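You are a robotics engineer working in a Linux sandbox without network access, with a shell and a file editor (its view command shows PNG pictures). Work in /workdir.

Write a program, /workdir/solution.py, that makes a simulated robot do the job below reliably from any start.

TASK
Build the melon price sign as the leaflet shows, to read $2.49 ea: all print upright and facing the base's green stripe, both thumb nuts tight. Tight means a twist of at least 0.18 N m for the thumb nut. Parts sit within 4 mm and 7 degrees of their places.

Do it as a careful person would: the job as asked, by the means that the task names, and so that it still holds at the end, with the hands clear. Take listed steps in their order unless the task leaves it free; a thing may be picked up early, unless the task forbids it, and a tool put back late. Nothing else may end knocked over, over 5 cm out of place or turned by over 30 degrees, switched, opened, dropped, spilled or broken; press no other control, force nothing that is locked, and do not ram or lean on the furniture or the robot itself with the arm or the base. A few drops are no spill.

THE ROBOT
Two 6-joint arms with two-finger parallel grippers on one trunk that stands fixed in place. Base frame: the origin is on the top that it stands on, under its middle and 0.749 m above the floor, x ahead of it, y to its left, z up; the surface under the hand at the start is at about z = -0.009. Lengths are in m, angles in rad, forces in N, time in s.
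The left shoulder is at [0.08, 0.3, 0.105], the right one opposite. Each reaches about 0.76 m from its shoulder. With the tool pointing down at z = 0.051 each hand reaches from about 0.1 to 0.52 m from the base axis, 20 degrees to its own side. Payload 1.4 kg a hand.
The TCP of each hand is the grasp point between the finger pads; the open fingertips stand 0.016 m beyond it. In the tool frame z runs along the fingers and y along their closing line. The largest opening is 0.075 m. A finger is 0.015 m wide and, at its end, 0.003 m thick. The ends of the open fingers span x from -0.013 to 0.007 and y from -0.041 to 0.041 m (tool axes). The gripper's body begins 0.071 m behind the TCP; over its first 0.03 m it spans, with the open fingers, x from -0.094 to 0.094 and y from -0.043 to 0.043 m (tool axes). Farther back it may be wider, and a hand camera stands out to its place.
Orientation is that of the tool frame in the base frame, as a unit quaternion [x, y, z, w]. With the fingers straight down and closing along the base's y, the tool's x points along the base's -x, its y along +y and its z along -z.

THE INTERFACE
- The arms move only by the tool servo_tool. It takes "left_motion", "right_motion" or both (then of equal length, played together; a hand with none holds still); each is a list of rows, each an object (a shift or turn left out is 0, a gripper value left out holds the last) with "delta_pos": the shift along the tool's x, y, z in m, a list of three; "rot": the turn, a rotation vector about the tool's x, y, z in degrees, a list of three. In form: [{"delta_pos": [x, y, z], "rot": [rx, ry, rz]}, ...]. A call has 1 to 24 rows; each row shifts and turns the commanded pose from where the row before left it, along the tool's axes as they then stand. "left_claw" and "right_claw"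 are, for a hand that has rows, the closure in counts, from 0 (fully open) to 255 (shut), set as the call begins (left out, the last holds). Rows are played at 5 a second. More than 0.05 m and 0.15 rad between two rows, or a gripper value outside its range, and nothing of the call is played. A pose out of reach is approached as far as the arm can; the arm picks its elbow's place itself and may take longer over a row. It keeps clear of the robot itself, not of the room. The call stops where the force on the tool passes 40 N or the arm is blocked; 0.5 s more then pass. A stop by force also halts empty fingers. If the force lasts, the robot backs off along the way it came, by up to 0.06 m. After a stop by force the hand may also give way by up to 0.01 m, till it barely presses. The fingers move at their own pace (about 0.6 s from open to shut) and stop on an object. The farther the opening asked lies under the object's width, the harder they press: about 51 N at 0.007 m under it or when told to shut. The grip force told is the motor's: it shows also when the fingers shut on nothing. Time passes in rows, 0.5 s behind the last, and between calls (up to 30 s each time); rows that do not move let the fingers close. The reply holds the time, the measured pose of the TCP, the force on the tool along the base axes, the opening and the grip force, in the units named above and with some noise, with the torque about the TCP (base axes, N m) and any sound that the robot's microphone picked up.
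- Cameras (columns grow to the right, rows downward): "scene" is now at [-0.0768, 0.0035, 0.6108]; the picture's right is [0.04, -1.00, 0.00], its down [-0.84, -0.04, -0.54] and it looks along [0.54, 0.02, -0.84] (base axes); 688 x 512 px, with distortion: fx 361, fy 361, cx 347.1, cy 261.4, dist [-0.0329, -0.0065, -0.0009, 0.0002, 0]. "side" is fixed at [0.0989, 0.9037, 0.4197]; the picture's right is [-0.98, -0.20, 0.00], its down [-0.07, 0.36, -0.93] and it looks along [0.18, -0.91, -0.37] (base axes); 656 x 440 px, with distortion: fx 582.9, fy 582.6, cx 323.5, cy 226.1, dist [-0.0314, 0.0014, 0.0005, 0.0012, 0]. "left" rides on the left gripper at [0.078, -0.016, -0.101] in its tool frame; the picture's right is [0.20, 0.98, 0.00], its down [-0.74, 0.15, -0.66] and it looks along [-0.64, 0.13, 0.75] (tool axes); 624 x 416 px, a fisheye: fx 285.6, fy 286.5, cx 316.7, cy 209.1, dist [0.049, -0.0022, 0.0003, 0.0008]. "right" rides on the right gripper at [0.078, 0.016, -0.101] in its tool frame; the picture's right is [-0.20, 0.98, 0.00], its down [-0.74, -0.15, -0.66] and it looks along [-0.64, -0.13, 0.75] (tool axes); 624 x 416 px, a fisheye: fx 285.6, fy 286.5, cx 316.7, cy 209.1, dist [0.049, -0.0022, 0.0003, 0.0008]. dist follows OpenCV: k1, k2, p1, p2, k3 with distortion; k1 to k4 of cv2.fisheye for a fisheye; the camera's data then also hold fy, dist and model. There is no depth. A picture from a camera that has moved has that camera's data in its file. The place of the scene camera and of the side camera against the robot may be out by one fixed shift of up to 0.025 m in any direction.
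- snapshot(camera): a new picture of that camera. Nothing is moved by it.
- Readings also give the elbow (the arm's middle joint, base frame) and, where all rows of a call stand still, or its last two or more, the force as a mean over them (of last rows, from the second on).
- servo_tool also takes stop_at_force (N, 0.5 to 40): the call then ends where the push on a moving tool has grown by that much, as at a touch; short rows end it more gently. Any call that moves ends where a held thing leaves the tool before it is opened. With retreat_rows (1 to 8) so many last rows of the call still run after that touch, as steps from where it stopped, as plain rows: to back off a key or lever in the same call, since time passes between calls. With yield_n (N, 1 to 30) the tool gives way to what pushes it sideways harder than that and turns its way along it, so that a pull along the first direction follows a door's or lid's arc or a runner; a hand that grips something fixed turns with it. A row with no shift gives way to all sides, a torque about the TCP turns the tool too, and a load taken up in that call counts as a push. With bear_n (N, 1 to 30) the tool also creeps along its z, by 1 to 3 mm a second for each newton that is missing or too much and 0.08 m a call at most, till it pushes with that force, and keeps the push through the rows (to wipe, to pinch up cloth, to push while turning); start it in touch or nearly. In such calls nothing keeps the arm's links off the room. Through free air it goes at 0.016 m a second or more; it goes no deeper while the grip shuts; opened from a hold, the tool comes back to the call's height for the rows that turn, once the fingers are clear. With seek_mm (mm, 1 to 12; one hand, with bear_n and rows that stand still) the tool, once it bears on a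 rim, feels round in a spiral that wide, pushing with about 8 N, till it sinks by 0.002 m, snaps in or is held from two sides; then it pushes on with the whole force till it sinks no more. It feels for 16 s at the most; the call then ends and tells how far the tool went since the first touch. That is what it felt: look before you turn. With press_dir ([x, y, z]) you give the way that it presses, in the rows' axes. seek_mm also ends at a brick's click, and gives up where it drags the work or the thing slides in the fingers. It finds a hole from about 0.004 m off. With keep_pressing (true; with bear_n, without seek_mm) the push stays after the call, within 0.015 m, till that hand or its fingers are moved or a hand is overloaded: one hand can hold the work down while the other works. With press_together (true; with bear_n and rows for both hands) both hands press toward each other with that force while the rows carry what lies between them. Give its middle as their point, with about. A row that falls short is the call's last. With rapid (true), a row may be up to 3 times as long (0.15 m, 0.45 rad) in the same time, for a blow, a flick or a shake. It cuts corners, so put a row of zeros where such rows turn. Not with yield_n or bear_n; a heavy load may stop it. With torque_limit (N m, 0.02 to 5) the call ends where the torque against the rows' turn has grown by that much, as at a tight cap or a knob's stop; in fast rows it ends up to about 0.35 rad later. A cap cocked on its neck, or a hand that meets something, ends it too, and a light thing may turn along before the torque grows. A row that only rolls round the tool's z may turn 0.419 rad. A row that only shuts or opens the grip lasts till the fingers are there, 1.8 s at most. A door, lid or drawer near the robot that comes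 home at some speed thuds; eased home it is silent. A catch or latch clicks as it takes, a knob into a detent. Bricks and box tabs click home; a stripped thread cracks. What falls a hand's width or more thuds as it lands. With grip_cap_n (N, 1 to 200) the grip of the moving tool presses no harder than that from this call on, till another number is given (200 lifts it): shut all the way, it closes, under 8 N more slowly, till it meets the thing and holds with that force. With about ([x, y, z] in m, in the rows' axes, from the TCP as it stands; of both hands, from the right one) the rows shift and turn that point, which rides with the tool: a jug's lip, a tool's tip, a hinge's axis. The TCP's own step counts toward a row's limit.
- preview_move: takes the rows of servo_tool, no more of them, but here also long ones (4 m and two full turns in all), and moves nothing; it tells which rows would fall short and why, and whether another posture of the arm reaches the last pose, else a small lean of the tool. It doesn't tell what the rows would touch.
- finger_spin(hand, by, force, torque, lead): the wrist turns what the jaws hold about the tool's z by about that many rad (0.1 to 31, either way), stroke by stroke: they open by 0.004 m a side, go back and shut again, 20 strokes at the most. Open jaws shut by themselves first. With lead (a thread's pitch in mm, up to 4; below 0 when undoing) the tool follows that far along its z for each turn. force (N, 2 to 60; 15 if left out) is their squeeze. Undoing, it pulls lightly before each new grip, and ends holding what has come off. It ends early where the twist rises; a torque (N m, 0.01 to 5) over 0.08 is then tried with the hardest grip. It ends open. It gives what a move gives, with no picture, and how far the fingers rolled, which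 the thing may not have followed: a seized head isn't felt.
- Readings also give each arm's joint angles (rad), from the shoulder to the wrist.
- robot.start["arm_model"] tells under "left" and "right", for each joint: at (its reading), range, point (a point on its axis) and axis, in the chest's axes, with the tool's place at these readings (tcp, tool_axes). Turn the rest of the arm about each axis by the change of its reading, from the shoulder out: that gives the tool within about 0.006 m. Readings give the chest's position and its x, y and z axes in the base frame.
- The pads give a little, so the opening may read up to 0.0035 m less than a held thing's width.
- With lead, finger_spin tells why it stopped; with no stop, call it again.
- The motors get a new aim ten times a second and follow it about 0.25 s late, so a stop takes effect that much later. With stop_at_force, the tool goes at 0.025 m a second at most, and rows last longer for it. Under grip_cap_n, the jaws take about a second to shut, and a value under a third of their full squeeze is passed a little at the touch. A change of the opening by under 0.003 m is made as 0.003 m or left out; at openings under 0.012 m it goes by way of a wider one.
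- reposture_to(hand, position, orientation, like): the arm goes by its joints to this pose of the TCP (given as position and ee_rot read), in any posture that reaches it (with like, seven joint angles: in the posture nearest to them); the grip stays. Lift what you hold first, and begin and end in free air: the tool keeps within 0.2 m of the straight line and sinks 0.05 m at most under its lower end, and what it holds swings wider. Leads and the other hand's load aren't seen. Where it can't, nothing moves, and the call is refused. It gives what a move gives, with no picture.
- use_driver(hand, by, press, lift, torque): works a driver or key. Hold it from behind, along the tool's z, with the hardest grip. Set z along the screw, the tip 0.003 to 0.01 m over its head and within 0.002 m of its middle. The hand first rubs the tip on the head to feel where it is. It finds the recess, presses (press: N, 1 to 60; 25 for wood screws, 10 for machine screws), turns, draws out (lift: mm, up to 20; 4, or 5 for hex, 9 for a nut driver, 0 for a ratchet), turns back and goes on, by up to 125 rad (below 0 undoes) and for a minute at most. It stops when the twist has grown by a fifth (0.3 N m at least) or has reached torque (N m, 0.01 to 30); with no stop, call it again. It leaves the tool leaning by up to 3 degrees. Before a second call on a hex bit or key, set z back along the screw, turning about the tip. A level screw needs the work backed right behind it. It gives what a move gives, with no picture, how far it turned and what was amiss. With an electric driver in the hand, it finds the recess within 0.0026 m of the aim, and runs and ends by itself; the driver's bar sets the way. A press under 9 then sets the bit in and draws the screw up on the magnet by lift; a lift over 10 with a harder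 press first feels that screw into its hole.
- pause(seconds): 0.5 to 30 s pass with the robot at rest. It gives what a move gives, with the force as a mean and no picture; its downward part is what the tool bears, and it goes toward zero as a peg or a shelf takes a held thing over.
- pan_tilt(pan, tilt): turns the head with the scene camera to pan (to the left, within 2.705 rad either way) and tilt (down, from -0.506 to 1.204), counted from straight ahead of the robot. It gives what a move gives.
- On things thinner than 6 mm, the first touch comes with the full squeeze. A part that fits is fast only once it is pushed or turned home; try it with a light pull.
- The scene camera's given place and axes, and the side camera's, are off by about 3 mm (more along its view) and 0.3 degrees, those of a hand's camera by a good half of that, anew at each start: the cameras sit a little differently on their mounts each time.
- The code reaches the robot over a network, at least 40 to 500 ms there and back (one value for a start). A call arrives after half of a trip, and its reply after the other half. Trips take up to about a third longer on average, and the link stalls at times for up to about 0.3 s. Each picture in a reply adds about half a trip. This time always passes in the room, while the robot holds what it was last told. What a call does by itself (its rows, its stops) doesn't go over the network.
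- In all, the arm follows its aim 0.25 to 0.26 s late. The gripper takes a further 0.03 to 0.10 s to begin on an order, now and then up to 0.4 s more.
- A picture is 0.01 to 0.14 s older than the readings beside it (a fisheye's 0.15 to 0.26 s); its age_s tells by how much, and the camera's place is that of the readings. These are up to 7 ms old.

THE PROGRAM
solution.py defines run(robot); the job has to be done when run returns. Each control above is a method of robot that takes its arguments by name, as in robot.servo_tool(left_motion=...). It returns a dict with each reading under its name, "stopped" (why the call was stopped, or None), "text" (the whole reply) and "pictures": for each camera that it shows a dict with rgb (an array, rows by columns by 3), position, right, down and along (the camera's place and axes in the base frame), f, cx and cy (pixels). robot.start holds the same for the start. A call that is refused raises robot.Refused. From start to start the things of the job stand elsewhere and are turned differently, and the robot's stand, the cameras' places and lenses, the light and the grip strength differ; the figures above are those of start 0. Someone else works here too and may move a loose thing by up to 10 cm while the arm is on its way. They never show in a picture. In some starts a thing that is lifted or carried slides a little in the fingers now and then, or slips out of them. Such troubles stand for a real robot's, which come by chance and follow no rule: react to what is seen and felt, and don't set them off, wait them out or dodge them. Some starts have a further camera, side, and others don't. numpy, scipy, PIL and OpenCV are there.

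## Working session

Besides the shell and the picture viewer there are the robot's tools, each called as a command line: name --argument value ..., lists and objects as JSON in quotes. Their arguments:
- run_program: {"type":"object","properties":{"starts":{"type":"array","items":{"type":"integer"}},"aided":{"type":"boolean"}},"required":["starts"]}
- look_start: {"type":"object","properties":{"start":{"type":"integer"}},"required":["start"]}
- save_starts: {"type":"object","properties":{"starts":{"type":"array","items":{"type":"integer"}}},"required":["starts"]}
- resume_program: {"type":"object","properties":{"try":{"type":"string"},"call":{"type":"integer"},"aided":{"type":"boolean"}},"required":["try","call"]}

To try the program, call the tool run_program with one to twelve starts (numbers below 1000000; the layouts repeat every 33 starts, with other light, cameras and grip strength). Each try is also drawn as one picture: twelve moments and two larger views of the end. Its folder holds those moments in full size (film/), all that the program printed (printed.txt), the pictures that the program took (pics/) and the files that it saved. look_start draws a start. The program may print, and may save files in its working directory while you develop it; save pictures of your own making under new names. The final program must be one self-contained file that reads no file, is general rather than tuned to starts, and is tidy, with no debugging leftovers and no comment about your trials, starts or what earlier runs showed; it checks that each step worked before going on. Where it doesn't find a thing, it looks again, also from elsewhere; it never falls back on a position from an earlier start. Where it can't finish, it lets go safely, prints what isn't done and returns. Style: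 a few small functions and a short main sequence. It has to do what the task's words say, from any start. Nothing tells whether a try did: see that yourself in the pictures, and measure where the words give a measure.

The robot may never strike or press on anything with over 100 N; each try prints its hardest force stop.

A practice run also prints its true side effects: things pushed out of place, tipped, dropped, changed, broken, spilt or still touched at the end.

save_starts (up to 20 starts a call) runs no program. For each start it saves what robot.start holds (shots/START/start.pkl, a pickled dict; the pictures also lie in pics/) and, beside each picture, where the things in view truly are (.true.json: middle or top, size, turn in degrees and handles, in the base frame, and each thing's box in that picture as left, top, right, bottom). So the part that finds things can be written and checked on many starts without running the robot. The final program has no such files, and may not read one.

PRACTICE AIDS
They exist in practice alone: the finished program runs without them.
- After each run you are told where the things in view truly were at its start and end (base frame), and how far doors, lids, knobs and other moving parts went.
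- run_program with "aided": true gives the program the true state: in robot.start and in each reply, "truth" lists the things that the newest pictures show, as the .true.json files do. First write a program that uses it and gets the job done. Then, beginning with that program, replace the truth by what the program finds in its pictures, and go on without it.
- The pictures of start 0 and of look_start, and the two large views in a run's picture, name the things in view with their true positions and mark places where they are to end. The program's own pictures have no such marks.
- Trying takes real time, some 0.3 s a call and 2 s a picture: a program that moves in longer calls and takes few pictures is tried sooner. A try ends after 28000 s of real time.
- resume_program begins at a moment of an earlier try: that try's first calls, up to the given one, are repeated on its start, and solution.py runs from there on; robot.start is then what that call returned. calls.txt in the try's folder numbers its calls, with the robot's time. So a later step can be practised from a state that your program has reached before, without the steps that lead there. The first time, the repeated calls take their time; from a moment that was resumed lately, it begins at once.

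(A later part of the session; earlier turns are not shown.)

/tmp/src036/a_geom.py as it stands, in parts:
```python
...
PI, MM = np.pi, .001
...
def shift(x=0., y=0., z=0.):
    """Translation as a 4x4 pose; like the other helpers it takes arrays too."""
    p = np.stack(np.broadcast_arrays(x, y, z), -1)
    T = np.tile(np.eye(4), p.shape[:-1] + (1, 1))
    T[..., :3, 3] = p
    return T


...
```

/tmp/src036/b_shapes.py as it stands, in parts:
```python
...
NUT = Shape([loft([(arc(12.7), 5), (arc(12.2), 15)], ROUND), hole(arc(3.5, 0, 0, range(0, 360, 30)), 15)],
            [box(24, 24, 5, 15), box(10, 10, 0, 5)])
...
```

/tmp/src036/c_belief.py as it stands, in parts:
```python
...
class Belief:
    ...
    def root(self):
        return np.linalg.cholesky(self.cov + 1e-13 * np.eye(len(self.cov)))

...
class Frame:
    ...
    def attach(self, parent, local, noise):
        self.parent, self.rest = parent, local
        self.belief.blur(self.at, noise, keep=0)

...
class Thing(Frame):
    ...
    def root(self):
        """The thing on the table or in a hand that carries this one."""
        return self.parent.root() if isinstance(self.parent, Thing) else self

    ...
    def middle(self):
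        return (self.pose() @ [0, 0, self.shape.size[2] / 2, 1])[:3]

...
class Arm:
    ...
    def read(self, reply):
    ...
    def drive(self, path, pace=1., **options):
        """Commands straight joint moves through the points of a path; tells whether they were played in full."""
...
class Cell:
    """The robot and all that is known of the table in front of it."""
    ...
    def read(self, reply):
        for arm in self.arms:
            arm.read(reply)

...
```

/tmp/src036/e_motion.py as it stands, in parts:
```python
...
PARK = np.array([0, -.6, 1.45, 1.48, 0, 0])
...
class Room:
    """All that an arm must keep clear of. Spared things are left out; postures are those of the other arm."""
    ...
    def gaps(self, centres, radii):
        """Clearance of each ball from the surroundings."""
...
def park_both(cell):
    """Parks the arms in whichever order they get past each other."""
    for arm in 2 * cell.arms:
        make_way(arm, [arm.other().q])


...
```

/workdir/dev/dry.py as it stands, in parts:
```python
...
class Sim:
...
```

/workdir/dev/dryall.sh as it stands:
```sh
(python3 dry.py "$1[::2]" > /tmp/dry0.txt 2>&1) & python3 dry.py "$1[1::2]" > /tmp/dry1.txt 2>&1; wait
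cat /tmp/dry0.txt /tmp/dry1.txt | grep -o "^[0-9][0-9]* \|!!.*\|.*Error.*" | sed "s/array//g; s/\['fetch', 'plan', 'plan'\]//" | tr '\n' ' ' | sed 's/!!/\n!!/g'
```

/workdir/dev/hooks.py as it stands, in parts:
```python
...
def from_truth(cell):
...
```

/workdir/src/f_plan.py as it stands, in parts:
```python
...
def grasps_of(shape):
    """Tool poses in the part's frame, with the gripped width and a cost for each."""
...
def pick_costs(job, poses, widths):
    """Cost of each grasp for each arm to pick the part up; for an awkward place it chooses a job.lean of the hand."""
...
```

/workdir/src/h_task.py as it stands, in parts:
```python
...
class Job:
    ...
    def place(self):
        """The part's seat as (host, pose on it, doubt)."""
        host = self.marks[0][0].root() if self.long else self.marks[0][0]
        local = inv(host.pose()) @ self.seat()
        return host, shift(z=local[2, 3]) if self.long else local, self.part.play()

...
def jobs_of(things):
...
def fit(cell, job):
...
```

```bash
cd /workdir; cat src/g_find.py
```

```text
# ---------------------------------------------------------------- finding things by colour
# A tint is the middle and the spread of (red/green, blue/green, brightness), as logarithms against the table's wood.

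WOOD = (0, 0, 0), (.07, .09, 1)
DARK = (-.13, .21, -.65), (.05, .07, .4)
GREY = (-.15, .2, -.12), (.06, .08, .3)
PALE = (-.1, .14, 0), (.05, .05, .5)
WHITE = (-.13, .19, .55), (.06, .07, .25)
PAPER = (-.12, .17, 0), (.07, .07, 3)
GOLD = (.1, -.8, -.3), (.14, .3, 1)
LIME = (-.33, -.75, -.6), (.12, .35, 1)
GREEN = (-.55, -.1, -1), (.17, .15, 1)
RED = (.85, .14, -.6), (.25, .2, 1)
TINTS = {BASE: [DARK], BAR: [DARK], TILE_HOLDER: [GREY, PALE], POST_HOLDER: [GREY, PALE],
         PANEL_HOLDER: [GREY, GREEN], TILE: [WHITE, PALE], POST: [WHITE, PALE], STRIP: [LIME], PANEL: [GREEN],
         NUT: [GOLD], STAR: [GOLD], MELON: [RED, GREEN], LEAFLET: [PAPER]}
PITCH = .0025
GRID = np.moveaxis(np.mgrid[-.15:.95:PITCH, -.95:.85:PITCH, :1], 0, -1)[:, :, 0]
AWAY = shift(z=-50)
FLAT = turn('x', -PI / 2)
RESTS = {STRIP: [np.eye(4), FLAT], POST: FLAT @ turn('z', np.arange(4) * PI / 2),
         BAR: turn('x', np.arange(4) * PI / 2), NUT: turn('x', np.arange(3) * PI / 2)}


def log_colours(rgb):
    red, green, blue = np.moveaxis(np.log(rgb + 6.), -1, 0)
    return np.stack([red - green, blue - green, (red + green + blue) / 3], -1)


def likeness(colours, tints):
    return np.max([np.exp(-.5 * (((colours - middle) / spread) ** 2).sum(-1)) for middle, spread in tints], 0)


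def limeness(colours):
    return np.minimum(colours @ [-1, -.4, 0], colours @ [.7, -2, 0])


def sample(image, pixels):
    return cv2.remap(image.astype(np.float32), pixels.astype(np.float32), None, cv2.INTER_LINEAR)


def measure_wood(arm, photos):
    """Notes the colour that the table has for this arm's camera."""
    colours = []
    for photo in photos:
        with photo:
            pixels, seen = photo.pixels(GRID[100:260:4, 180:540:4])
        colours += [sample(photo.rgb, pixels)[seen]] * (photo.arm is arm)
    arm.wood = np.median(log_colours(np.vstack(colours)), 0)


def chart(photos, tints, height, ignored=(), unknown=0.):
    """A map of the level at this height over the table: how much it has the tints; the ignored things count as unknown."""
    total, weights = .02 * unknown, .02
    for photo in photos:
        with photo:
            points, camera = apply(photo.cell.table.pose() @ shift(z=height), GRID), photo.arm.camera.pose()
            (pixels, seen), free = photo.pixels(points), np.ones(photo.rgb.shape[:2], np.uint8)
            for thing in ignored:
                corners = photo.project(apply(inv(camera) @ thing.pose(), thing.shape.points))
                cv2.fillConvexPoly(free, cv2.convexHull(corners.round().astype(np.int32)), 0)
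        rays = points - camera[:3, 3]
        weight = seen * sample(cv2.erode(free, None), pixels) * (rays[..., 2] / norm(rays, axis=-1)) ** 4
        total += weight * sample(likeness(log_colours(cv2.blur(photo.rgb, (3, 3))) - photo.arm.wood, tints), pixels)
        weights += weight
    return (total / weights).astype(np.float32)


def patches(level, width, depth):
    """The places where a patch of this size stands out most on a chart, as (score, pose)."""
    reach = int(np.hypot(width, depth) / 2 / PITCH) + 6
    cells = np.moveaxis(np.mgrid[-reach:reach + 1, -reach:reach + 1], 0, -1) * PITCH
    yaws, scores = np.arange(0, PI, .01 / max(width, depth, .06)), []
    for yaw in yaws:
        u, v = np.moveaxis(np.abs(cells @ turn('z', yaw)[:2, :2]) - [width / 2, depth / 2], -1, 0)
        zones = (u < 0) & (v < 0), (np.abs(u - .007) < .006) & (v < 0), (np.abs(v - .007) < .006) & (u < 0)
        scores.append(cv2.filter2D(level, -1, sum(k * zone / zone.sum() for k, zone in zip((1, -.5, -.5), zones))))
    best, yaws = np.max(scores, 0), yaws[np.argmax(scores, 0)]
    peaks = (best == cv2.dilate(best, np.ones((15, 15)))) & (best > max(.1, .6 * best.max()))
    return sorted(zip(best[peaks], shift(*GRID[peaks].T) @ turn('z', yaws[peaks])), key=first, reverse=True)[:3]


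def tally(photo, thing):
    """How many of the thing's edges and how many samples of its colour a matched picture has, and should have."""
    core = thing.shape.boxes[0]
    colours, seen = photo.colours(thing, core[:3] + np.linspace([-.9, -.8, .7], [.9, .8, .7], 12)[None] * core[3:])
    tinted = likeness(colours, TINTS[thing.shape])[seen] > .1
    return [photo.found[thing], tinted.sum()], [photo.expected[thing], seen.sum()]


def evidence(photos, things):
    """Fits the things to the pictures; returns the share of their edges and colours found, and how much was expected."""
    counts = np.zeros((len(things), 2, 2))
    for photo in photos:
        with photo:
            photo.found, photo.expected = collections.Counter(), collections.Counter()
            photo.match(things)
            if things[0].shape is STRIP:
                photo.match_ends(things[0])
            counts += [tally(photo, thing) for thing in things]
    found, expected = counts[:, 0], counts[:, 1] + 3
    return (found / expected)[:1 if things[0].shape is BASE else None].mean(0) @ [.8, .2], expected[:, 0].sum()


def has_room(thing):
    """Whether the thing's place is not taken by its twin or, on the table, by anything else."""
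    cell, middle = thing.cell, thing.middle()
    if thing.parent is cell.table:
        return Room(cell.arms[0], cell.load_of(thing), []).gaps(middle[None], 0)[0] > 0
    return sum(norm(other.middle() - middle) < .012 for other in cell.things.values() if other.shape is thing.shape) == 1


def choose(photos, thing, guesses, detail=0., least=.6):
    """Puts the thing at the guess (parent, pose, doubt) that the pictures bear out best, if any is good enough.

    With detail, a guess gains by explaining more edges than the others."""
    cell, belief = thing.cell, thing.belief
    before = thing.parent, thing.rest, belief.mean, belief.cov
    outcomes = [(0, before)]
    for guess in guesses:
        thing.attach(*guess)
        share, count = evidence(sorted(photos, key=lambda photo: norm(photo.eye - thing.middle()))[:8], cell.load_of(thing))
        if share > least and has_room(thing):
            score = share + .04 * (thing.parent is not cell.table) + detail * np.log(count)
            outcomes.append((score, (*guess[:2], belief.mean, belief.cov)))
        belief.mean, belief.cov = before[2:]
    note('choose', thing.name, len(guesses), 100 * np.sort([o[0] for o in outcomes])[::-1][:6])
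    thing.parent, thing.rest, belief.mean, belief.cov = max(outcomes, key=first)[1]


def first(items):
    return items[0]


def ground_at(thing, places):
    """Heights over the table of the low things at these places, other than this one."""
    cell, tops = thing.cell, []
    for T, half in cell.solids(cell.load_of(thing)):
        x, y, z = (inv(T) @ cell.table.pose() @ places)[..., :3, 3].T
        tops.append((half[2] - z) * ((abs(x) < half[0]) & (abs(y) < half[1]) & (half[2] - z < .06)))
    return np.max(tops, 0)


def leanings(thing, place, width, depth):
    """Poses in which a slab may lean on what is under it at this place, along or across."""
    steps, slopes, found = np.linspace(-.5, .5, 25), np.linspace(-.8, .8, 161), []
    for axis, size, spots in (('y', width, shift(steps * width)), ('x', depth, shift(0, -steps * depth))):
        lifts = (ground_at(thing, place @ spots) + np.outer(slopes, steps * size)).max(1)
        k = np.argmin(lifts)
        found += [shift(z=lifts[k]) @ place @ turn(axis, np.arctan(slopes[k]))] * bool(abs(slopes[k]) > .005)
    return found


def charted(photos, thing, height):
    """The chart of the thing's tints, without the known things that look like it."""
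    shape, others = thing.shape, [other for other in thing.cell.things.values() if other.root() is not thing]
    alike = [other for other in others if other.shape in TINTS and not other.lost()
             and (LEAFLET in (shape, other.shape) or TINTS[other.shape][0] == TINTS[shape][0])]
    tints = [WHITE] if shape in (TILE, POST) else TINTS[shape]
    return thing.cell.top * chart(photos, tints, height, alike, .35 * thing.fallen)


def standing_places(photos, thing):
    """Guesses at where the thing stands on the table."""
    shape = thing.shape
    width, depth, height = (.42, .04, 0) if shape is LEAFLET else 2 * shape.boxes[0, 3:]
    flips = turn('z', [0] if shape in (BAR, STRIP, NUT) else [0, PI]) @ shift(0, -depth / 2 * (shape is LEAFLET))
    places = [T @ flip for _, T in patches(charted(photos, thing, .7 * height), width, depth)
              for flip in flips if ground_at(thing, T) < .012]
    return [(thing.cell.table, T, thing.drift(5, 2, T))
            for T in places if shape is not BASE or T[:, 0] @ thing.local()[:, 0] > 0]


def fallen_places(photos, thing):
    """Guesses at where the part lies, on whichever side, on the table or on something else."""
    levels, guesses = [charted(photos, thing, height) for height in (.005, .016, .028)], []
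    boxes, table = thing.shape.boxes, thing.cell.table
    for rest in RESTS.get(thing.shape, [FLAT]):
        corners = apply(rest, np.r_[boxes[:, :3] - boxes[:, 3:], boxes[:, :3] + boxes[:, 3:]])
        width, depth, _ = np.ptp(corners, axis=0)
        poses = shift(*-corners.min(0) - [width / 2, depth / 2, 0]) @ rest
        poses = turn('z', [0, PI] if thing.shape in (POST, NUT, MELON, STAR) else [0]) @ poses
        for _, T in sorted((patch for level in levels for patch in patches(level, width, depth)), key=first)[-5:]:
            for askew, ground in enumerate([shift(z=ground_at(thing, T)) @ T] + leanings(thing, T, width, depth)):
                guesses += [(table, pose, thing.drift(5, 2, pose, askew)) for pose in ground @ poses]
    return guesses


def find_table(photos):
    """Marks the table on the chart; returns the corners of its outline and its four directions."""
    wood = cv2.erode(np.uint8(chart(photos, [WOOD], 0) > .4), None)
    outline = cv2.convexHull(max(cv2.findContours(wood, cv2.RETR_EXTERNAL, cv2.CHAIN_APPROX_SIMPLE)[0], key=cv2.contourArea))
    photos[0].cell.top = cv2.fillConvexPoly(np.zeros_like(wood), outline, 1)
    sides = turn('z', np.radians(np.arange(0, 360, 90) - cv2.minAreaRect(outline)[2]))
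    return GRID[outline[:, 0, 1], outline[:, 0, 0]], sides


def raise_walls(cell, corners, sides):
    """The table stands in a corner of the room, with walls behind the leaflet and to its right."""
    back = np.argmax(sides[:, :, 1] @ cell.things['leaflet'].pose()[:, 1])
    for name, side, gap in (('back wall', sides[back], .02), ('side wall', sides[back - 1], .05)):
        Thing(cell, name, WALL, cell.table, side @ shift(0, (corners @ side[:3, 1]).max() + gap), doubt(0, 0))


# ---------------------------------------------------------------- telling front from back

# Each front has an ink, which is a change of colour, and boxes (left, right, low, high): a field, then the print on it.
BLACK_INK, RED_INK, ORANGE_INK, GREEN_INK = (0, 0, -1), (.25, 0, 0), (1.3, 0, 0), (-.7, -.7, 0)
PRINTS = {BASE: (GREEN_INK, (-120, 120, 2, 22), (-100, 100, 7, 17)),
          TILE: (BLACK_INK, (-16, 16, 3, 65), (-11, 11, 18, 62)),
          'tile $': (BLACK_INK, (-16, 16, 3, 65), (-5, 8, 33, 60)),
          'tile ea': (BLACK_INK, (-16, 16, 3, 65), (-13, 13, 21, 42)),
          STRIP: (BLACK_INK, (-102, 102, 1, 17), (-88, -36, 7, 11), (-18, 88, 7, 11)),
          PANEL: (RED_INK, (-102, 102, 12, 35), (-90, -62, 20, 35)),
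          MELON: (RED_INK, (-9, 9, 3, 40), (-9, 9, 19, 40)),
          STAR: (ORANGE_INK, (-17, 17, 21, 56), (-15, 15, 26, 34), (-15, 15, 41, 49))}


def print_of(thing):
    """The ink, a grid (x, z) over the field of the front, and where on it the print is."""
    ink, (left, right, low, high), *boxes = PRINTS.get(thing.name, PRINTS[thing.shape])
    z, x = np.mgrid[low:high + 1, left:right + 1]
    return ink, x * MM, z * MM, np.any([(a <= x) & (x <= b) & (c <= z) & (z <= d) for a, b, c, d in boxes], 0)


def face_of(thing, side):
    """A grid of points on the front (-1) or the back (1)."""
    _, x, z, _ = print_of(thing)
    return np.stack([-side * x, 0 * x + side * thing.shape.size[1] / 2, z], -1)


def read_print(thing, colours, seen):
    """How much ink a face has where the print would be, and whether that is upside down.

    Of black ink only thin strokes count, since shadows are dark too."""
    ink, _, _, mask = print_of(thing)
    level, zones = colours @ ink, (mask[seen], mask[::-1, ::-1][seen])
    if ink is BLACK_INK:
        level = cv2.morphologyEx(np.where(seen, level, level.max()), cv2.MORPH_TOPHAT, np.ones((11, 11)))
    level = level[seen]
    amounts = [level[zone].mean() - np.median(level[~zone]) for zone in zones if zone.any()]
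    upright, upturned = zones @ (level - level.mean())
    return max(amounts, default=0), upturned > upright


def face_views(arm, thing):
    """Readings from which the arm's camera sees an unread face, as (worth, arm, readings, side)."""
    here, choices = arm.q, viewpoints(arm, thing.middle(), None if arm.other().held() else [])
    eyes = (inv(thing.pose()) @ arm.frames(choices)[-1] @ arm.camera.local())[:, :3, 3]
    detail, views = np.abs(eyes[:, 1]) / norm(eyes, axis=1) ** 2 * np.isin(np.sign(eyes[:, 1]), thing.unread), []
    for k in np.argsort(-detail)[:30]:
        arm.q, side = choices[k], np.sign(eyes[k, 1])
        seen = View(arm).in_sight(thing, face_of(thing, side)[::3, ::3])[1]
        views.append((detail[k] * seen.mean() ** 3, arm, choices[k], side))
    arm.q = here
    return views


def read_face(cell, thing):
    """Looks at an unread face from close by; returns which face, how much print it has and whether upside down."""
    views = [view for arm in cell.arms if not arm.held() for view in face_views(arm, thing) if view[0] > .3]
    for worth, arm, q, side in sorted(views, key=first, reverse=True)[:6]:
        open_to(arm, .075)
        if arm.other().held() is not thing:
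            make_way(arm.other(), [q])
        if reach(arm, q):
            photo = look(arm, thing)
            note('FACE', thing.name, side, worth, photo.share(thing))
            if photo.lacks(thing):
                raise Astray(f'the {thing.name} is not where it was')
            return side, *read_print(thing, *photo.colours(thing, face_of(thing, side)))
    raise Setback(f'no view of the face of the {thing.name}')


def find_front(cell, thing):
    """Tells by the print which way round the thing is. Top and foot of a fallen plate are told by its front only."""
    for _ in range(3):
        side, amount, upside_down = read_face(cell, thing)
        note('ink', amount, upside_down)
        if not .045 < amount < .115:
            break
    printed, reversible = amount > .08, thing.fallen and thing.shape in (TILE, STRIP, PANEL)
    if printed != (side < 0):
        thing.reverse('z')
    if printed and reversible and upside_down:
        thing.reverse('y')
    thing.unread = (-1,) * (reversible and not printed)


# ---------------------------------------------------------------- surveying the table

NARROW_VIEWS = [(-.2, -1), (-1.05, -1), (-.5, 0), (.1, 0), (.15, 1)]
WIDE_VIEWS = [(.9, 1), (.55, 0), (.3, -1)]
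KIT = [('base', BASE, []),
       ('tile holder', TILE_HOLDER, [(f'tile {sign}', TILE, (54 * (i % 4) - 81, 70 * (i // 4) - 35, 32 * (i // 4) + 6))
                                     for i, sign in enumerate('9 $ 7 2. 5 ea 4 3.'.split())]),
       ('post holder', POST_HOLDER, [('post 1', POST, (-102, 0, 5)), ('post 2', POST, (-42, 0, 5)),
                                     ('star topper', STAR, (28, 0, 15)), ('melon topper', MELON, (110, 0, 15))]),
       ('panel holder', PANEL_HOLDER, [('name panel', PANEL, (0, 25, 4))]),
       ('leaflet', LEAFLET, []), ('origin strip', STRIP, []), ('cross bar', BAR, []), ('nut 1', NUT, []), ('nut 2', NUT, [])]


def calibrate_camera(arm):
    """Places the camera against its own open fingers."""
    photo, fingers = Photo(arm), Frame(arm.cell.belief, arm, np.eye(4), doubt(.2, .2))
    photo.covers, fingers.shape = [], OPEN_FINGERS
    photo.match([fingers], least=.6)


def over_table(arm, q):
    """Whether the hand stays over the table at the readings q; beyond its edges there may be walls."""
    rows, columns, _ = ((joined(arm.balls(q, .075)[3:])[0] - GRID[0, 0]) / PITCH).astype(int).T
    return arm.cell.top[rows, columns].all()


def survey(cell, views, aside=0.):
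    """Takes pictures of the table from above with both hands; a view is (swing of the arm outward, roll of the hand)."""
    photos = []
    park_both(cell)
    for arm in cell.arms:
        s = SIDE[arm.hand]
        if not arm.held():
            open_to(arm, .075)
        for pan, roll in views:
            q = np.array([s * (pan + aside), -.3, 1.45, 1.48, -.15 * s * roll, 1.57 * s * roll])
            if ((pan, roll) in NARROW_VIEWS or over_table(arm, q)) and reach(arm, q):
                photos.append(Photo(arm))
        make_way(arm, [arm.other().q])
    return photos


def list_kit(cell):
    for name, shape, parts in KIT:
        thing = Thing(cell, name, shape, cell.table, AWAY, doubt(0, 0))
        for part_name, part_shape, place in parts:
            Thing(cell, part_name, part_shape, thing, shift(*np.multiply(place, MM)), doubt(.4, .4))
    cell.things['origin strip'].homes = [(cell.things['panel holder'], shift(0, -.025, .008), doubt([2, .4, .3], .4))]


def close_ups(cell, point):
    """Up to four pictures of a place from close by, from different sides."""
    photos = []
    for arm in [arm for arm in cell.arms if not arm.held()]:
        choices = viewpoints(arm, point, distances=(.16, .3))
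        eyes = (arm.frames(choices)[-1] @ arm.camera.local())[:, :3, 3]
        for _ in range(2 * bool(len(choices))):
            apart = np.min([norm(eyes - photo.eye, axis=1) for photo in photos] + [0 * eyes[:, 0] + .15], 0)
            if reach(arm, choices[np.argmax(apart * (eyes - point)[:, 2] / norm(eyes - point, axis=1) ** 2)]):
                photos.append(look(arm))
        make_way(arm, [arm.other().q])
    return photos


def search(photos, thing):
    """Looks for the thing in the pictures; tells whether it is there, else it stays where it was thought to be."""
    cell, last = thing.cell, thing.local()
    stay = [(cell.table, last, thing.drift(5, 2))] * (not thing.lost())
    thing.attach(cell.table, AWAY @ last, doubt(0, 0))
    choose(photos, thing, stay + thing.homes + (fallen_places if thing.fallen else standing_places)(photos, thing))
    if thing.lost():
        thing.attach(cell.table, last, thing.drift(5, 2, last))
        return False
    if thing.fallen and thing.parent is cell.table:
        spot, photos = thing.middle(), photos + close_ups(cell, thing.middle())
        slides = shift(np.arange(-.06, .061, .01) if thing.shape.size[0] > .1 else np.zeros(1))
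        guesses = [(cell.table, T, thing.drift(3, 1, askew=True)) for T in thing.local() @ slides]
        guesses += thing.homes + fallen_places(photos, thing)
        choose(photos, thing, [g for g in guesses if norm((g[0].pose() @ g[1])[:3, 3] - spot) < .12], detail=.25)
    if thing.shape in PRINTS and (thing.fallen or thing.shape is STRIP):
        thing.unread = (-1, 1) * (thing.parent is cell.table or thing.shape is STRIP)
    thing.fallen &= thing.parent is cell.table
    return True


def take_stock(cell, needed, photos=()):
    """Makes sure of where everything is; needed things that aren't found are looked for again from other places."""
    missing = [thing for thing in cell.things.values() if thing.parent is cell.table and thing.shape in TINTS]
    for aside in cell.random.permutation([.1, -.1, -.25]):
        photos = photos or survey(cell, NARROW_VIEWS + WIDE_VIEWS, aside)
        missing = [thing for thing in sorted(missing, key=lambda thing: thing.fallen) if not search(photos, thing)]
        photos, names = (), [thing.name for thing in needed if thing.root() in missing]
        if not names:
            return
    raise Astray('not found: ' + ', '.join(names))


def explore(cell):
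    for arm in cell.arms:
        calibrate_camera(arm)
    for arm in cell.arms:
        arm.drive([np.r_[arm.q[0], .1, 1.2, 1.45, 0, 0], PARK])
    photos = survey(cell, NARROW_VIEWS)
    align_cameras(photos)
    for arm in cell.arms:
        measure_wood(arm, photos)
    find_table(photos)
    photos += survey(cell, WIDE_VIEWS)
    outline = find_table(photos)
    list_kit(cell)
    take_stock(cell, list(cell.things.values()), photos)
    raise_walls(cell, *outline)
```

```bash
cd /workdir/dev; cat > nutmap.py <<'E'
import sys
N=sys.argv[1];sys.argv[1]='[]'
exec(open('/workdir/dev/dry.py').read())
def note(*a): pass
poses,widths,costs=grasps_of(NUT);out=[]
for n in eval(N):
    rng=np.random.default_rng(n)
    cell=Cell(Sim(n));cell.read(cell.robot.start);cell.belief.mean+=cell.belief.root()@rng.normal(size=len(cell.belief.mean));from_truth(cell);[a.drive([PARK]) for a in cell.arms]
    jobs=jobs_of(cell.things)
    for job in jobs[:10]: job.part.attach(*job.place())
    for job in jobs[10:12]:
        nut=job.part;home=nut.rest;k=0
        for _ in range(200):
            a,r=rng.uniform(0,2*PI),rng.uniform(.04,.1);nut.rest=shift(r*np.cos(a),r*np.sin(a))@home
            room=Room(cell.arms[0],[nut],[]);room.poses,room.halves=room.poses[1:],room.halves[1:]
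            p=nut.middle();g=room.gaps(p[None]*[1,1,0],0)[0]
            if g<.025 or p[0]<.02: continue
            c=pick_costs(job,poses,widths);out.append((n,p[0],p[1],g,c.min(),np.isfinite(c).sum(),job.lean[1,2]))
            if c.min()>4 or job.lean[1,2]!=0: print(n,(p[:2]*1000).round(),round(g*1000),c.min().round(1),np.isfinite(c).sum(),job.lean[1,2].round(1),flush=True)
            k+=1
            if k==5: break
        nut.rest=home
out=np.array(out);print(len(out),np.isinf(out[:,4]).sum(),(out[:,4]>12).sum())
E
(python nutmap.py "range(0,33,2)" > /tmp/nm0.txt 2>&1 &) ; python nutmap.py "[n for n in range(1,33,2) if n!=25]" > /tmp/nm1.txt 2>&1; sleep 20; cat /tmp/nm0.txt /tmp/nm1.txt
```

```text
16 [ 136. -339.] 36 1.3 10 0.4
16 [ 134. -353.] 34 0.7 11 0.3
30 [ 126. -345.] 26 1.0 22 0.3
170 0 0
13 [ 711. -381.] 157 1.7 7 0.2
13 [ 747. -238.] 201 3.4 2 0.3
13 [ 788. -326.] 251 inf 0 0.0
15 [299.  78.] 34 1.0 17 -0.1
19 [153. 287.] 53 0.4 7 -0.1
19 [133. 217.] 33 0.0 80 0.1
21 [ 135. -215.] 35 0.0 134 -0.1
150 1 1
```

```bash
cd /workdir/dev; cat > nutfit.py <<'E'
import sys
N=sys.argv[1];sys.argv[1]='[]'
exec(open('/workdir/dev/dry.py').read())
for n,x,y in eval(N):
  for seed in (0,1):
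    rng=np.random.default_rng(n+100*seed)
    cell=Cell(Sim(n));cell.read(cell.robot.start);cell.belief.mean+=cell.belief.root()@rng.normal(size=len(cell.belief.mean));from_truth(cell);[a.drive([PARK]) for a in cell.arms]
    jobs=jobs_of(cell.things)
    for job in jobs[:11]: job.part.attach(*job.place())
    job=jobs[11];job.part.rest=shift(x*MM,y*MM);print('\n',n,x,y,end=' ')
    for k in range(4):
        try: fit(cell,job);print('done',end=' ');break
        except Setback as e: print('(%s: %s)'%(e,'/'.join(f.name for f in traceback.extract_tb(e.__traceback__)[2:])),end=' ');park_both(cell)
E
(python nutfit.py "[(16,136,-339),(16,134,-353),(30,126,-345),(19,149,310)]" > /tmp/nm0.txt 2>&1 &) ; python nutfit.py "[(13,711,-381),(13,747,-238),(15,299,78),(19,153,287),(19,133,217)]" > /tmp/nm1.txt 2>&1; sleep 20; cat /tmp/nm0.txt /tmp/nm1.txt
```

```text
 16 136 -339 nut2:r5>T nut2:r5>T nut2:r-25 r123/14 done 
 16 136 -339 nut2:r35>T r123/14 done 
 16 134 -353 nut2:r5>T nut2:r5>T nut2:r-25 r123/14 done 
 16 134 -353 nut2:r30>T r123/14 done 
 30 126 -345 nut2:r15>T nut2:r15>T nut2:r-25 r130/14 done 
 30 126 -345 nut2:r15>T nut2:r15>T nut2:r-25 r116/14 done 
 19 149 310 nut2:r-40 l123/14 done 
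 19 149 310 nut2:r-40 l130/19 done 
 13 711 -381 nut2:r-45 r137/14 done 
 13 711 -381 nut2:r-45 r144/14 done 
 13 747 -238 nut2:r-53 r137/14 done 
 13 747 -238 nut2:r-53 r144/14 done 
 15 299 78 nut2:l-10>T nut2:l-10>T nut2:r-25 r123/19 done 
 15 299 78 nut2:r-10 r144/14 done 
 19 153 287 nut2:l30>T l123/14 done 
 19 153 287 nut2:l35>T l130/19 done 
 19 133 217 nut2:r-40 l123/14 done 
 19 133 217 nut2:r-40 l130/19 done 
```

```bash
cd /workdir/dev; (bash dryall.sh "list(range(33))" > /tmp/dryall.txt 2>&1 &); cd ..; for r in 174 177 181 186 187 213 183 189; do echo == $r; grep "RAISE" runs/035_start$r/log.txt | cut -c1-190 | head -12; done
```

```text
== 174
 468 RAISE the tile 9 did not stay in its place run/run/build/persist/fit/seat/release
2488 RAISE the left arm is at the end of its reach build/persist/fit/seat/tip_in/put_in/steer
== 177
2638 RAISE the melon topper sticks run/run/build/persist/fit/seat/push_home
== 181
 701 RAISE the right arm is at the end of its reach fit/fetch/pick/take_hold/approach/settle/steer
1064 RAISE no grasp for the name panel run/build/persist/fit/fetch/plan/plan
== 186
== 187
1120 RAISE the name panel is not where it was build/persist/fit/fetch/pick/take_hold/approach
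== 213
 953 RAISE the right arm is at the end of its reach run/build/persist/fit/fetch/pick/steer
1466 RAISE the cross bar is not where it was build/persist/fit/fetch/pick/take_hold/approach
1581 RAISE the cross bar is not where it was build/persist/fit/fetch/pick/take_hold/approach
== 183
1336 RAISE stopped in row 11 (right hand): the held thing left the tool; the commanded pose is now the measured one persist/fit/fetch/pick/steer/drive/play
1594 RAISE not found: name panel _run_code/<module>/run/run/build/persist/take_stock
1856 RAISE not found: name panel _run_code/<module>/run/run/build/persist/take_stock
2992 RAISE the nut 2 is not where it was build/persist/fit/fetch/pick/take_hold/approach
== 189
2643 RAISE the star topper sticks run/run/build/persist/fit/seat/push_home
```

```bash
cd /workdir; awk '$1>=1015 && $1<=1175' runs/035_start181/log.txt | cut -c1-200 | head -50; echo; awk '$1>=440 && $1<=600' runs/035_start174/log.txt | cut -c1-200 | head -50
```

```text
1015 push -69.22 [  0.1   1.2 -64.8]
1016   pic 252 r [-0.3 -0.2  0.1] base:18/18 instrip:16/18
1018   pic 253 l [0. 0. 0.] base:22/22 instrip:5/5
1018    .. [  1.9   0.1 -65.3] [ -1.3   0.8 -64. ] [-0.1, -2.1, 3.6]
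1019 push -73.22 [ -0.5   0.4 -65.3]
1020   pic 254 r [-0.4  0.1 -0. ] base:18/18 instrip:16/18
1022   pic 255 l [0. 0. 0.] base:22/22 instrip:5/5
1022    .. [  1.7  -0.2 -65.6] [ -1.7   0.8 -64.8] [0.1, -3.3, 5.4]
1024   pic 256 r [-0.1  0.6 -0.4] base:18/18 instrip:15/18
1026   pic 257 l [0. 0. 0.] base:22/22 instrip:4/4
1026    .. [  1.9  -0.1 -65.7] [ -1.4   0.8 -65.1] [-1.3, -1.9, 2.4]
1031    moved base [34.  98.6 28.6 95.6] [ 1.4 -1.7  0.   0.   0.  -2.9]
1031   pic 258 r [ 0.4 -0.   0.5] base:13/13
1032   pic 259 l [-0. -0.  0.] base:22/22 instrip:6/14
1032    .. [ -0.4   0.1 -66.5] [  0.4   0.5 -66.4] [-0.3, -0.2, -2.1]
1032 SITS [ -0.4   0.1 -66.5] [  0.4   0.5 -66.4]
1032 PLAN name panel call 861 [('right', [-0.045, 0.026], 25)] 0.28
1043   pic 260 r [0.2 0.7 0.8] base:4/4
1048   pic 261 r [0.5 0.4 0.5] 
1052   pic 262 r [-0.3 -0.   0. ] base:7/9
1055   pic 263 r [ 0.5 -0.2 -0.3] base:8/10
1060 GRIP 3.60
1064   pic 264 r [-0.3  0.1  0.7] mepanel:22/22 base:13/13
1064 RAISE no grasp for the name panel run/build/persist/fit/fetch/plan/plan
1064 SETBACK no grasp for the name panel
1076   pic 265 r [-0.1  0.   0. ] mepanel:22/22 base:13/13
1081 PLAN name panel call 891 [('right', [-0.045, 0.025], 23)] 0.21
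1087   pic 266 r [ 0.1 -0.   0.3] base:16/16 mepanel:19/22
1087    .. [ 1.  -2.5  5.4] [ 1.5  0.1 13.6] [0.8, 0.0, 0.7]
1093   pic 267 r [-0.   0.1  0.1] base:16/16 mepanel:19/22
1095   pic 268 l [-0.6  0.1  0.3] base:19/20 mepanel:33/35
1095    .. [ 0.8 -2.3  5.6] [ 1.4  0.2 14.1] [1.1, -0.3, 0.2]
1100   pic 269 r [-0.4 -0.2  0.2] base:16/16 mepanel:21/22
1102   pic 270 l [ 0.1  0.1 -0. ] base:20/20 mepanel:33/35
1102    .. [2.4 0.3 8.7] [ 3.1 -0.8 19.2] [1.0, -0.8, -2.1]
1102 STEP -1.00
1104   pic 271 r [ 0.  -0.6  0.9] base:16/16 mepanel:22/22
1106   pic 272 l [0.1 0.  0. ] base:20/20 mepanel:34/35
1106    .. [ 0.3 -0.6  2.4] [ 0.8 -1.  13.5] [1.1, -0.2, 0.2]
1106 down 0.45
1108   pic 273 r [-0.1 -0.   0.1] base:17/17 mepanel:22/22
1110   pic 274 l [ 0.  0. -0.] base:19/20 mepanel:33/35
1110    .. [ 1.2 -0.4  0.5] [ 1.7 -0.2 11.8] [-1.0, 1.1, 0.7]
1110 down -1.55
1113   pic 275 r [-0.   0.3  0. ] base:17/17 mepanel:22/22
1114   pic 276 l [ 0. -0. -0.] base:20/20 mepanel:34/35
1114    .. [ 3.   0.5 -1.6] [ 3.4 -0.2  9.8] [1.4, 0.4, 0.2]
1114 down -3.55
1117   pic 277 r [-0.2 -0.1  0. ] base:17/17 mepanel:21/22
1118   pic 278 l [ 0. -0. -0.] base:20/20 mepanel:32/34

 440   pic 106 l [-0.  0.  0.] base:59/65 tile9:20/23
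 440    .. [-1.   1.2  1.9] [-1.   1.2  1.8] [0.5, 0.2, 2.0]
 440 down -1.37
 442   pic 107 r [ 0.2  0.2 -0.1] base:36/36 tile9:22/23
 444   pic 108 l [0. 0. 0.] base:59/62 tile9:20/23
 444    .. [-0.3  0.8 -0.6] [-0.3  0.8 -0.6] [2.4, -0.8, 1.3]
 444 down -3.37
 447   pic 109 r [ 0.2 -0.2 -0.1] base:37/38 tile9:21/22
 448   pic 110 l [-0.  0. -0.] base:56/62 tile9:16/21
 448    .. [-0.2 -0.3 -2.9] [-0.2 -0.1 -3. ] [-0.1, -0.4, 1.5]
 448 down -5.37
 451   pic 111 r [-0.1  0.1  0.1] base:36/38 tile9:15/16
 453   pic 112 l [-0. -0. -0.] base:56/62 tile9:15/16
 453    .. [-0.3  0.1 -5. ] [-0.3 -0.  -5.1] [1.5, -0.9, -0.1]
 454 push -9.04 [-0.3  0.2 -8.5]
 455 push -13.04 [ -0.7  -0.2 -11.5]
 456 push -17.04 [ -0.7  -0.1 -11.7]
 457 push -21.04 [ -0.7   0.1 -11.9]
 459   pic 113 r [ 0.1 -0.  -0.1] base:37/39 tile9:13/15
 461   pic 114 l [-0. -0. -0.] base:56/62 tile9:14/15
 461    .. [ -0.3   0.1 -11.1] [ -0.3  -0.1 -11.2] [0.8, -0.5, 3.6]
 466   pic 115 r [ 0.4 -0.1 -0.1] base:30/30
 468   pic 116 l [ 0. -0. -0.] base:55/58
 468    .. [ -0.6   0.3 -12. ] [ -0.6  -0.1 -12. ] [-0.2, 0.9, -1.5]
 468 RAISE the tile 9 did not stay in its place run/run/build/persist/fit/seat/release
 468 SETBACK the tile 9 did not stay in its place
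 537 choose base 2 [93.5 93.2  0. ]
 537 choose tile holder 3 [88.8 88.8  0. ]
 537 choose post holder 3 [85.  84.8  0. ]
 537 choose panel holder 3 [91. 91.  0.]
 537 choose leaflet 7 [91.  89.1  0. ]
 537    ends origin strip 45.00 35.47 -0.53
 537 choose origin strip 4 [77.7 76.6 60.1  0. ]
 537 choose cross bar 4 [86.2 85.9  0. ]
 537 choose nut 1 2 [91.5 91.2  0. ]
 537 choose nut 2 2 [85.3 85.   0. ]
 537 choose tile 9 7 [81.2  0. ]
```

```bash
cd /workdir; awk '$1>=1300 && $1<=2200' runs/035_start183/log.txt | cut -c1-170 | grep -v "choose \(base\|tile h\|post h\|panel h\|leaf\|cross\|nut\)" | head -60
```

```text
1301   pic 268 r [-0.   0.7  0.2] base:13/13
1303   pic 269 l [-0.  0.  0.] base:20/22
1303    .. [ -0.2   0.4 -66.4] [ -0.8  -0.2 -66.6] [0.4, -0.5, -2.4]
1303 SITS [ -0.2   0.4 -66.4] [ -0.8  -0.2 -66.6]
1303 PLAN name panel call 915 [('right', [-0.045, 0.026], 15), ('left', [0.045, 0.037], -82), ('right', [-0.045, 0.026], -30)] 2.44
1315    moved base [ 9.2 17.6  6.  17.2] [ 1.4  4.7  0.   0.  -0.  18.5]
1315   pic 270 r [-0.9  0.6 -0.3] base:14/17
1319   pic 271 r [-0.2  0.2  0.1] base:13/17
1323   pic 272 r [ 0.1 -0.3 -0.2] base:7/8
1328   pic 273 r [ 1.2  0.3 -0. ] 
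1332 GRIP 3.50
1333 STOP stopped in row 11 (right hand): the held thing left the tool; the commanded pose is now the measured one
1333 stopped in row 11 (right hand): the held thing left the tool; the commanded pose is now the measured one
1336 RAISE stopped in row 11 (right hand): the held thing left the tool; the commanded pose is now the measured one persist/fit/fetch/pick/steer/drive/play
1336 SETBACK stopped in row 11 (right hand): the held thing left the tool; the commanded pose is now the measured one
1411 choose name panel 12 [0]
1521 choose name panel 13 [0]
1594 choose name panel 13 [0]
1594 RAISE not found: name panel _run_code/<module>/run/run/build/persist/take_stock
1594 SETBACK not found: name panel
1672 choose name panel 13 [0]
1783 choose name panel 13 [0]
1856 choose name panel 12 [0]
1856 RAISE not found: name panel _run_code/<module>/run/run/build/persist/take_stock
1856 SETBACK not found: name panel
1933 choose name panel 11 [93.5  0. ]
1933 PLAN name panel call 1240 [('right', [-0.045, 0.026], -10), ('left', [0.045, 0.026], -120), ('right', [-0.045, 0.026], -30)] 2.47
1972   pic 369 r [ 0.5  0.3 -0.1] base:17/20
1976   pic 370 r [0.1 0.3 0.1] base:17/19
1980   pic 371 r [-0.2 -0.1 -0.1] base:13/15
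1983   pic 372 r [ 0.4  0.2 -0.1] base:9/12
1988 GRIP 3.50
1994   pic 373 r [ 0.4 -0.6 -0. ] mepanel:17/20 base:10/11
1994 PLAN name panel call 1261 [('right', [-0.045, 0.025], -11), ('left', [0.045, 0.026], -120), ('right', [-0.045, 0.026], -30)] 2.04
2004    moved leaflet [18.2 26.5 11.1 26.4] [ 4.8  1.9 -0.  -0.  -0.   1.5]
2004   pic 374 r [-0.7 -0.7 -0.1] mepanel:19/20 base:1/5
2011   pic 375 l [ 0.4 -0.8  0. ] mepanel:39/49
2017   pic 376 l [ 0.4 -0.1  0. ] mepanel:41/48
2023   pic 377 l [-0.4 -0.4  0.1] mepanel:38/50
2027   pic 378 l [-0.3  0.1  0. ] mepanel:38/51
2034 GRIP 3.70
2040   pic 379 l [ 0.  -0.   0.1] mepanel:28/37
2040 PLAN name panel call 1290 [('left', [0.046, 0.027], -120), ('right', [-0.045, 0.026], -30)] 2.28
2049   pic 380 l [ 0.3  0.1 -0. ] mepanel:32/37
2058   pic 381 r [0.2 1.2 0.4] base:19/25 mepanel:32/35
2062   pic 382 r [-0.  -0.1  0.1] base:19/25 mepanel:32/35
2067   pic 383 r [ 0.   0.2 -0. ] base:19/26 mepanel:31/35
2071   pic 384 r [-0.2 -0.8  0. ] base:18/26 mepanel:31/35
2075 GRIP 3.70
2080   pic 385 r [-0.2  0.3 -0. ] base:21/27 mepanel:27/28
2080 PLAN name panel call 1314 [('right', [-0.045, 0.026], -30)] 0.21
2092   pic 386 r [-0.2 -0.4 -0.2] base:12/12 mepanel:25/28
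2092    .. [-2.1  0.7 27. ] [-2.7  4.6 24.7] [-1.8, -5.0, -0.4]
2104   pic 387 r [ 0.1 -0.2  0.1] base:12/12 mepanel:24/28
2106    moved name panel [19.1 27.5  8.3 27.7] [ 1.1  0.2 -6.4  2.  28.1  1.5]
2106   pic 388 l [-0.2  0.2  0.2] base:22/24 tile4:2/7 mepanel:24/27
2106    .. [-1.6  0.7 24.4] [-2.4  5.8 19.3] [-1.9, -5.2, 0.0]
2113    moved name panel [11.9 26.8 11.1 26.5] [ -3.   -0.4   6.3  -2.8 -20.   -6.3]
2113   pic 389 r [-0.  -0.4  0.6] base:11/12 mepanel:20/26
2115   pic 390 l [ 0.  -0.1  0.2] base:23/24 tile4:3/7 mepanel:27/29
```

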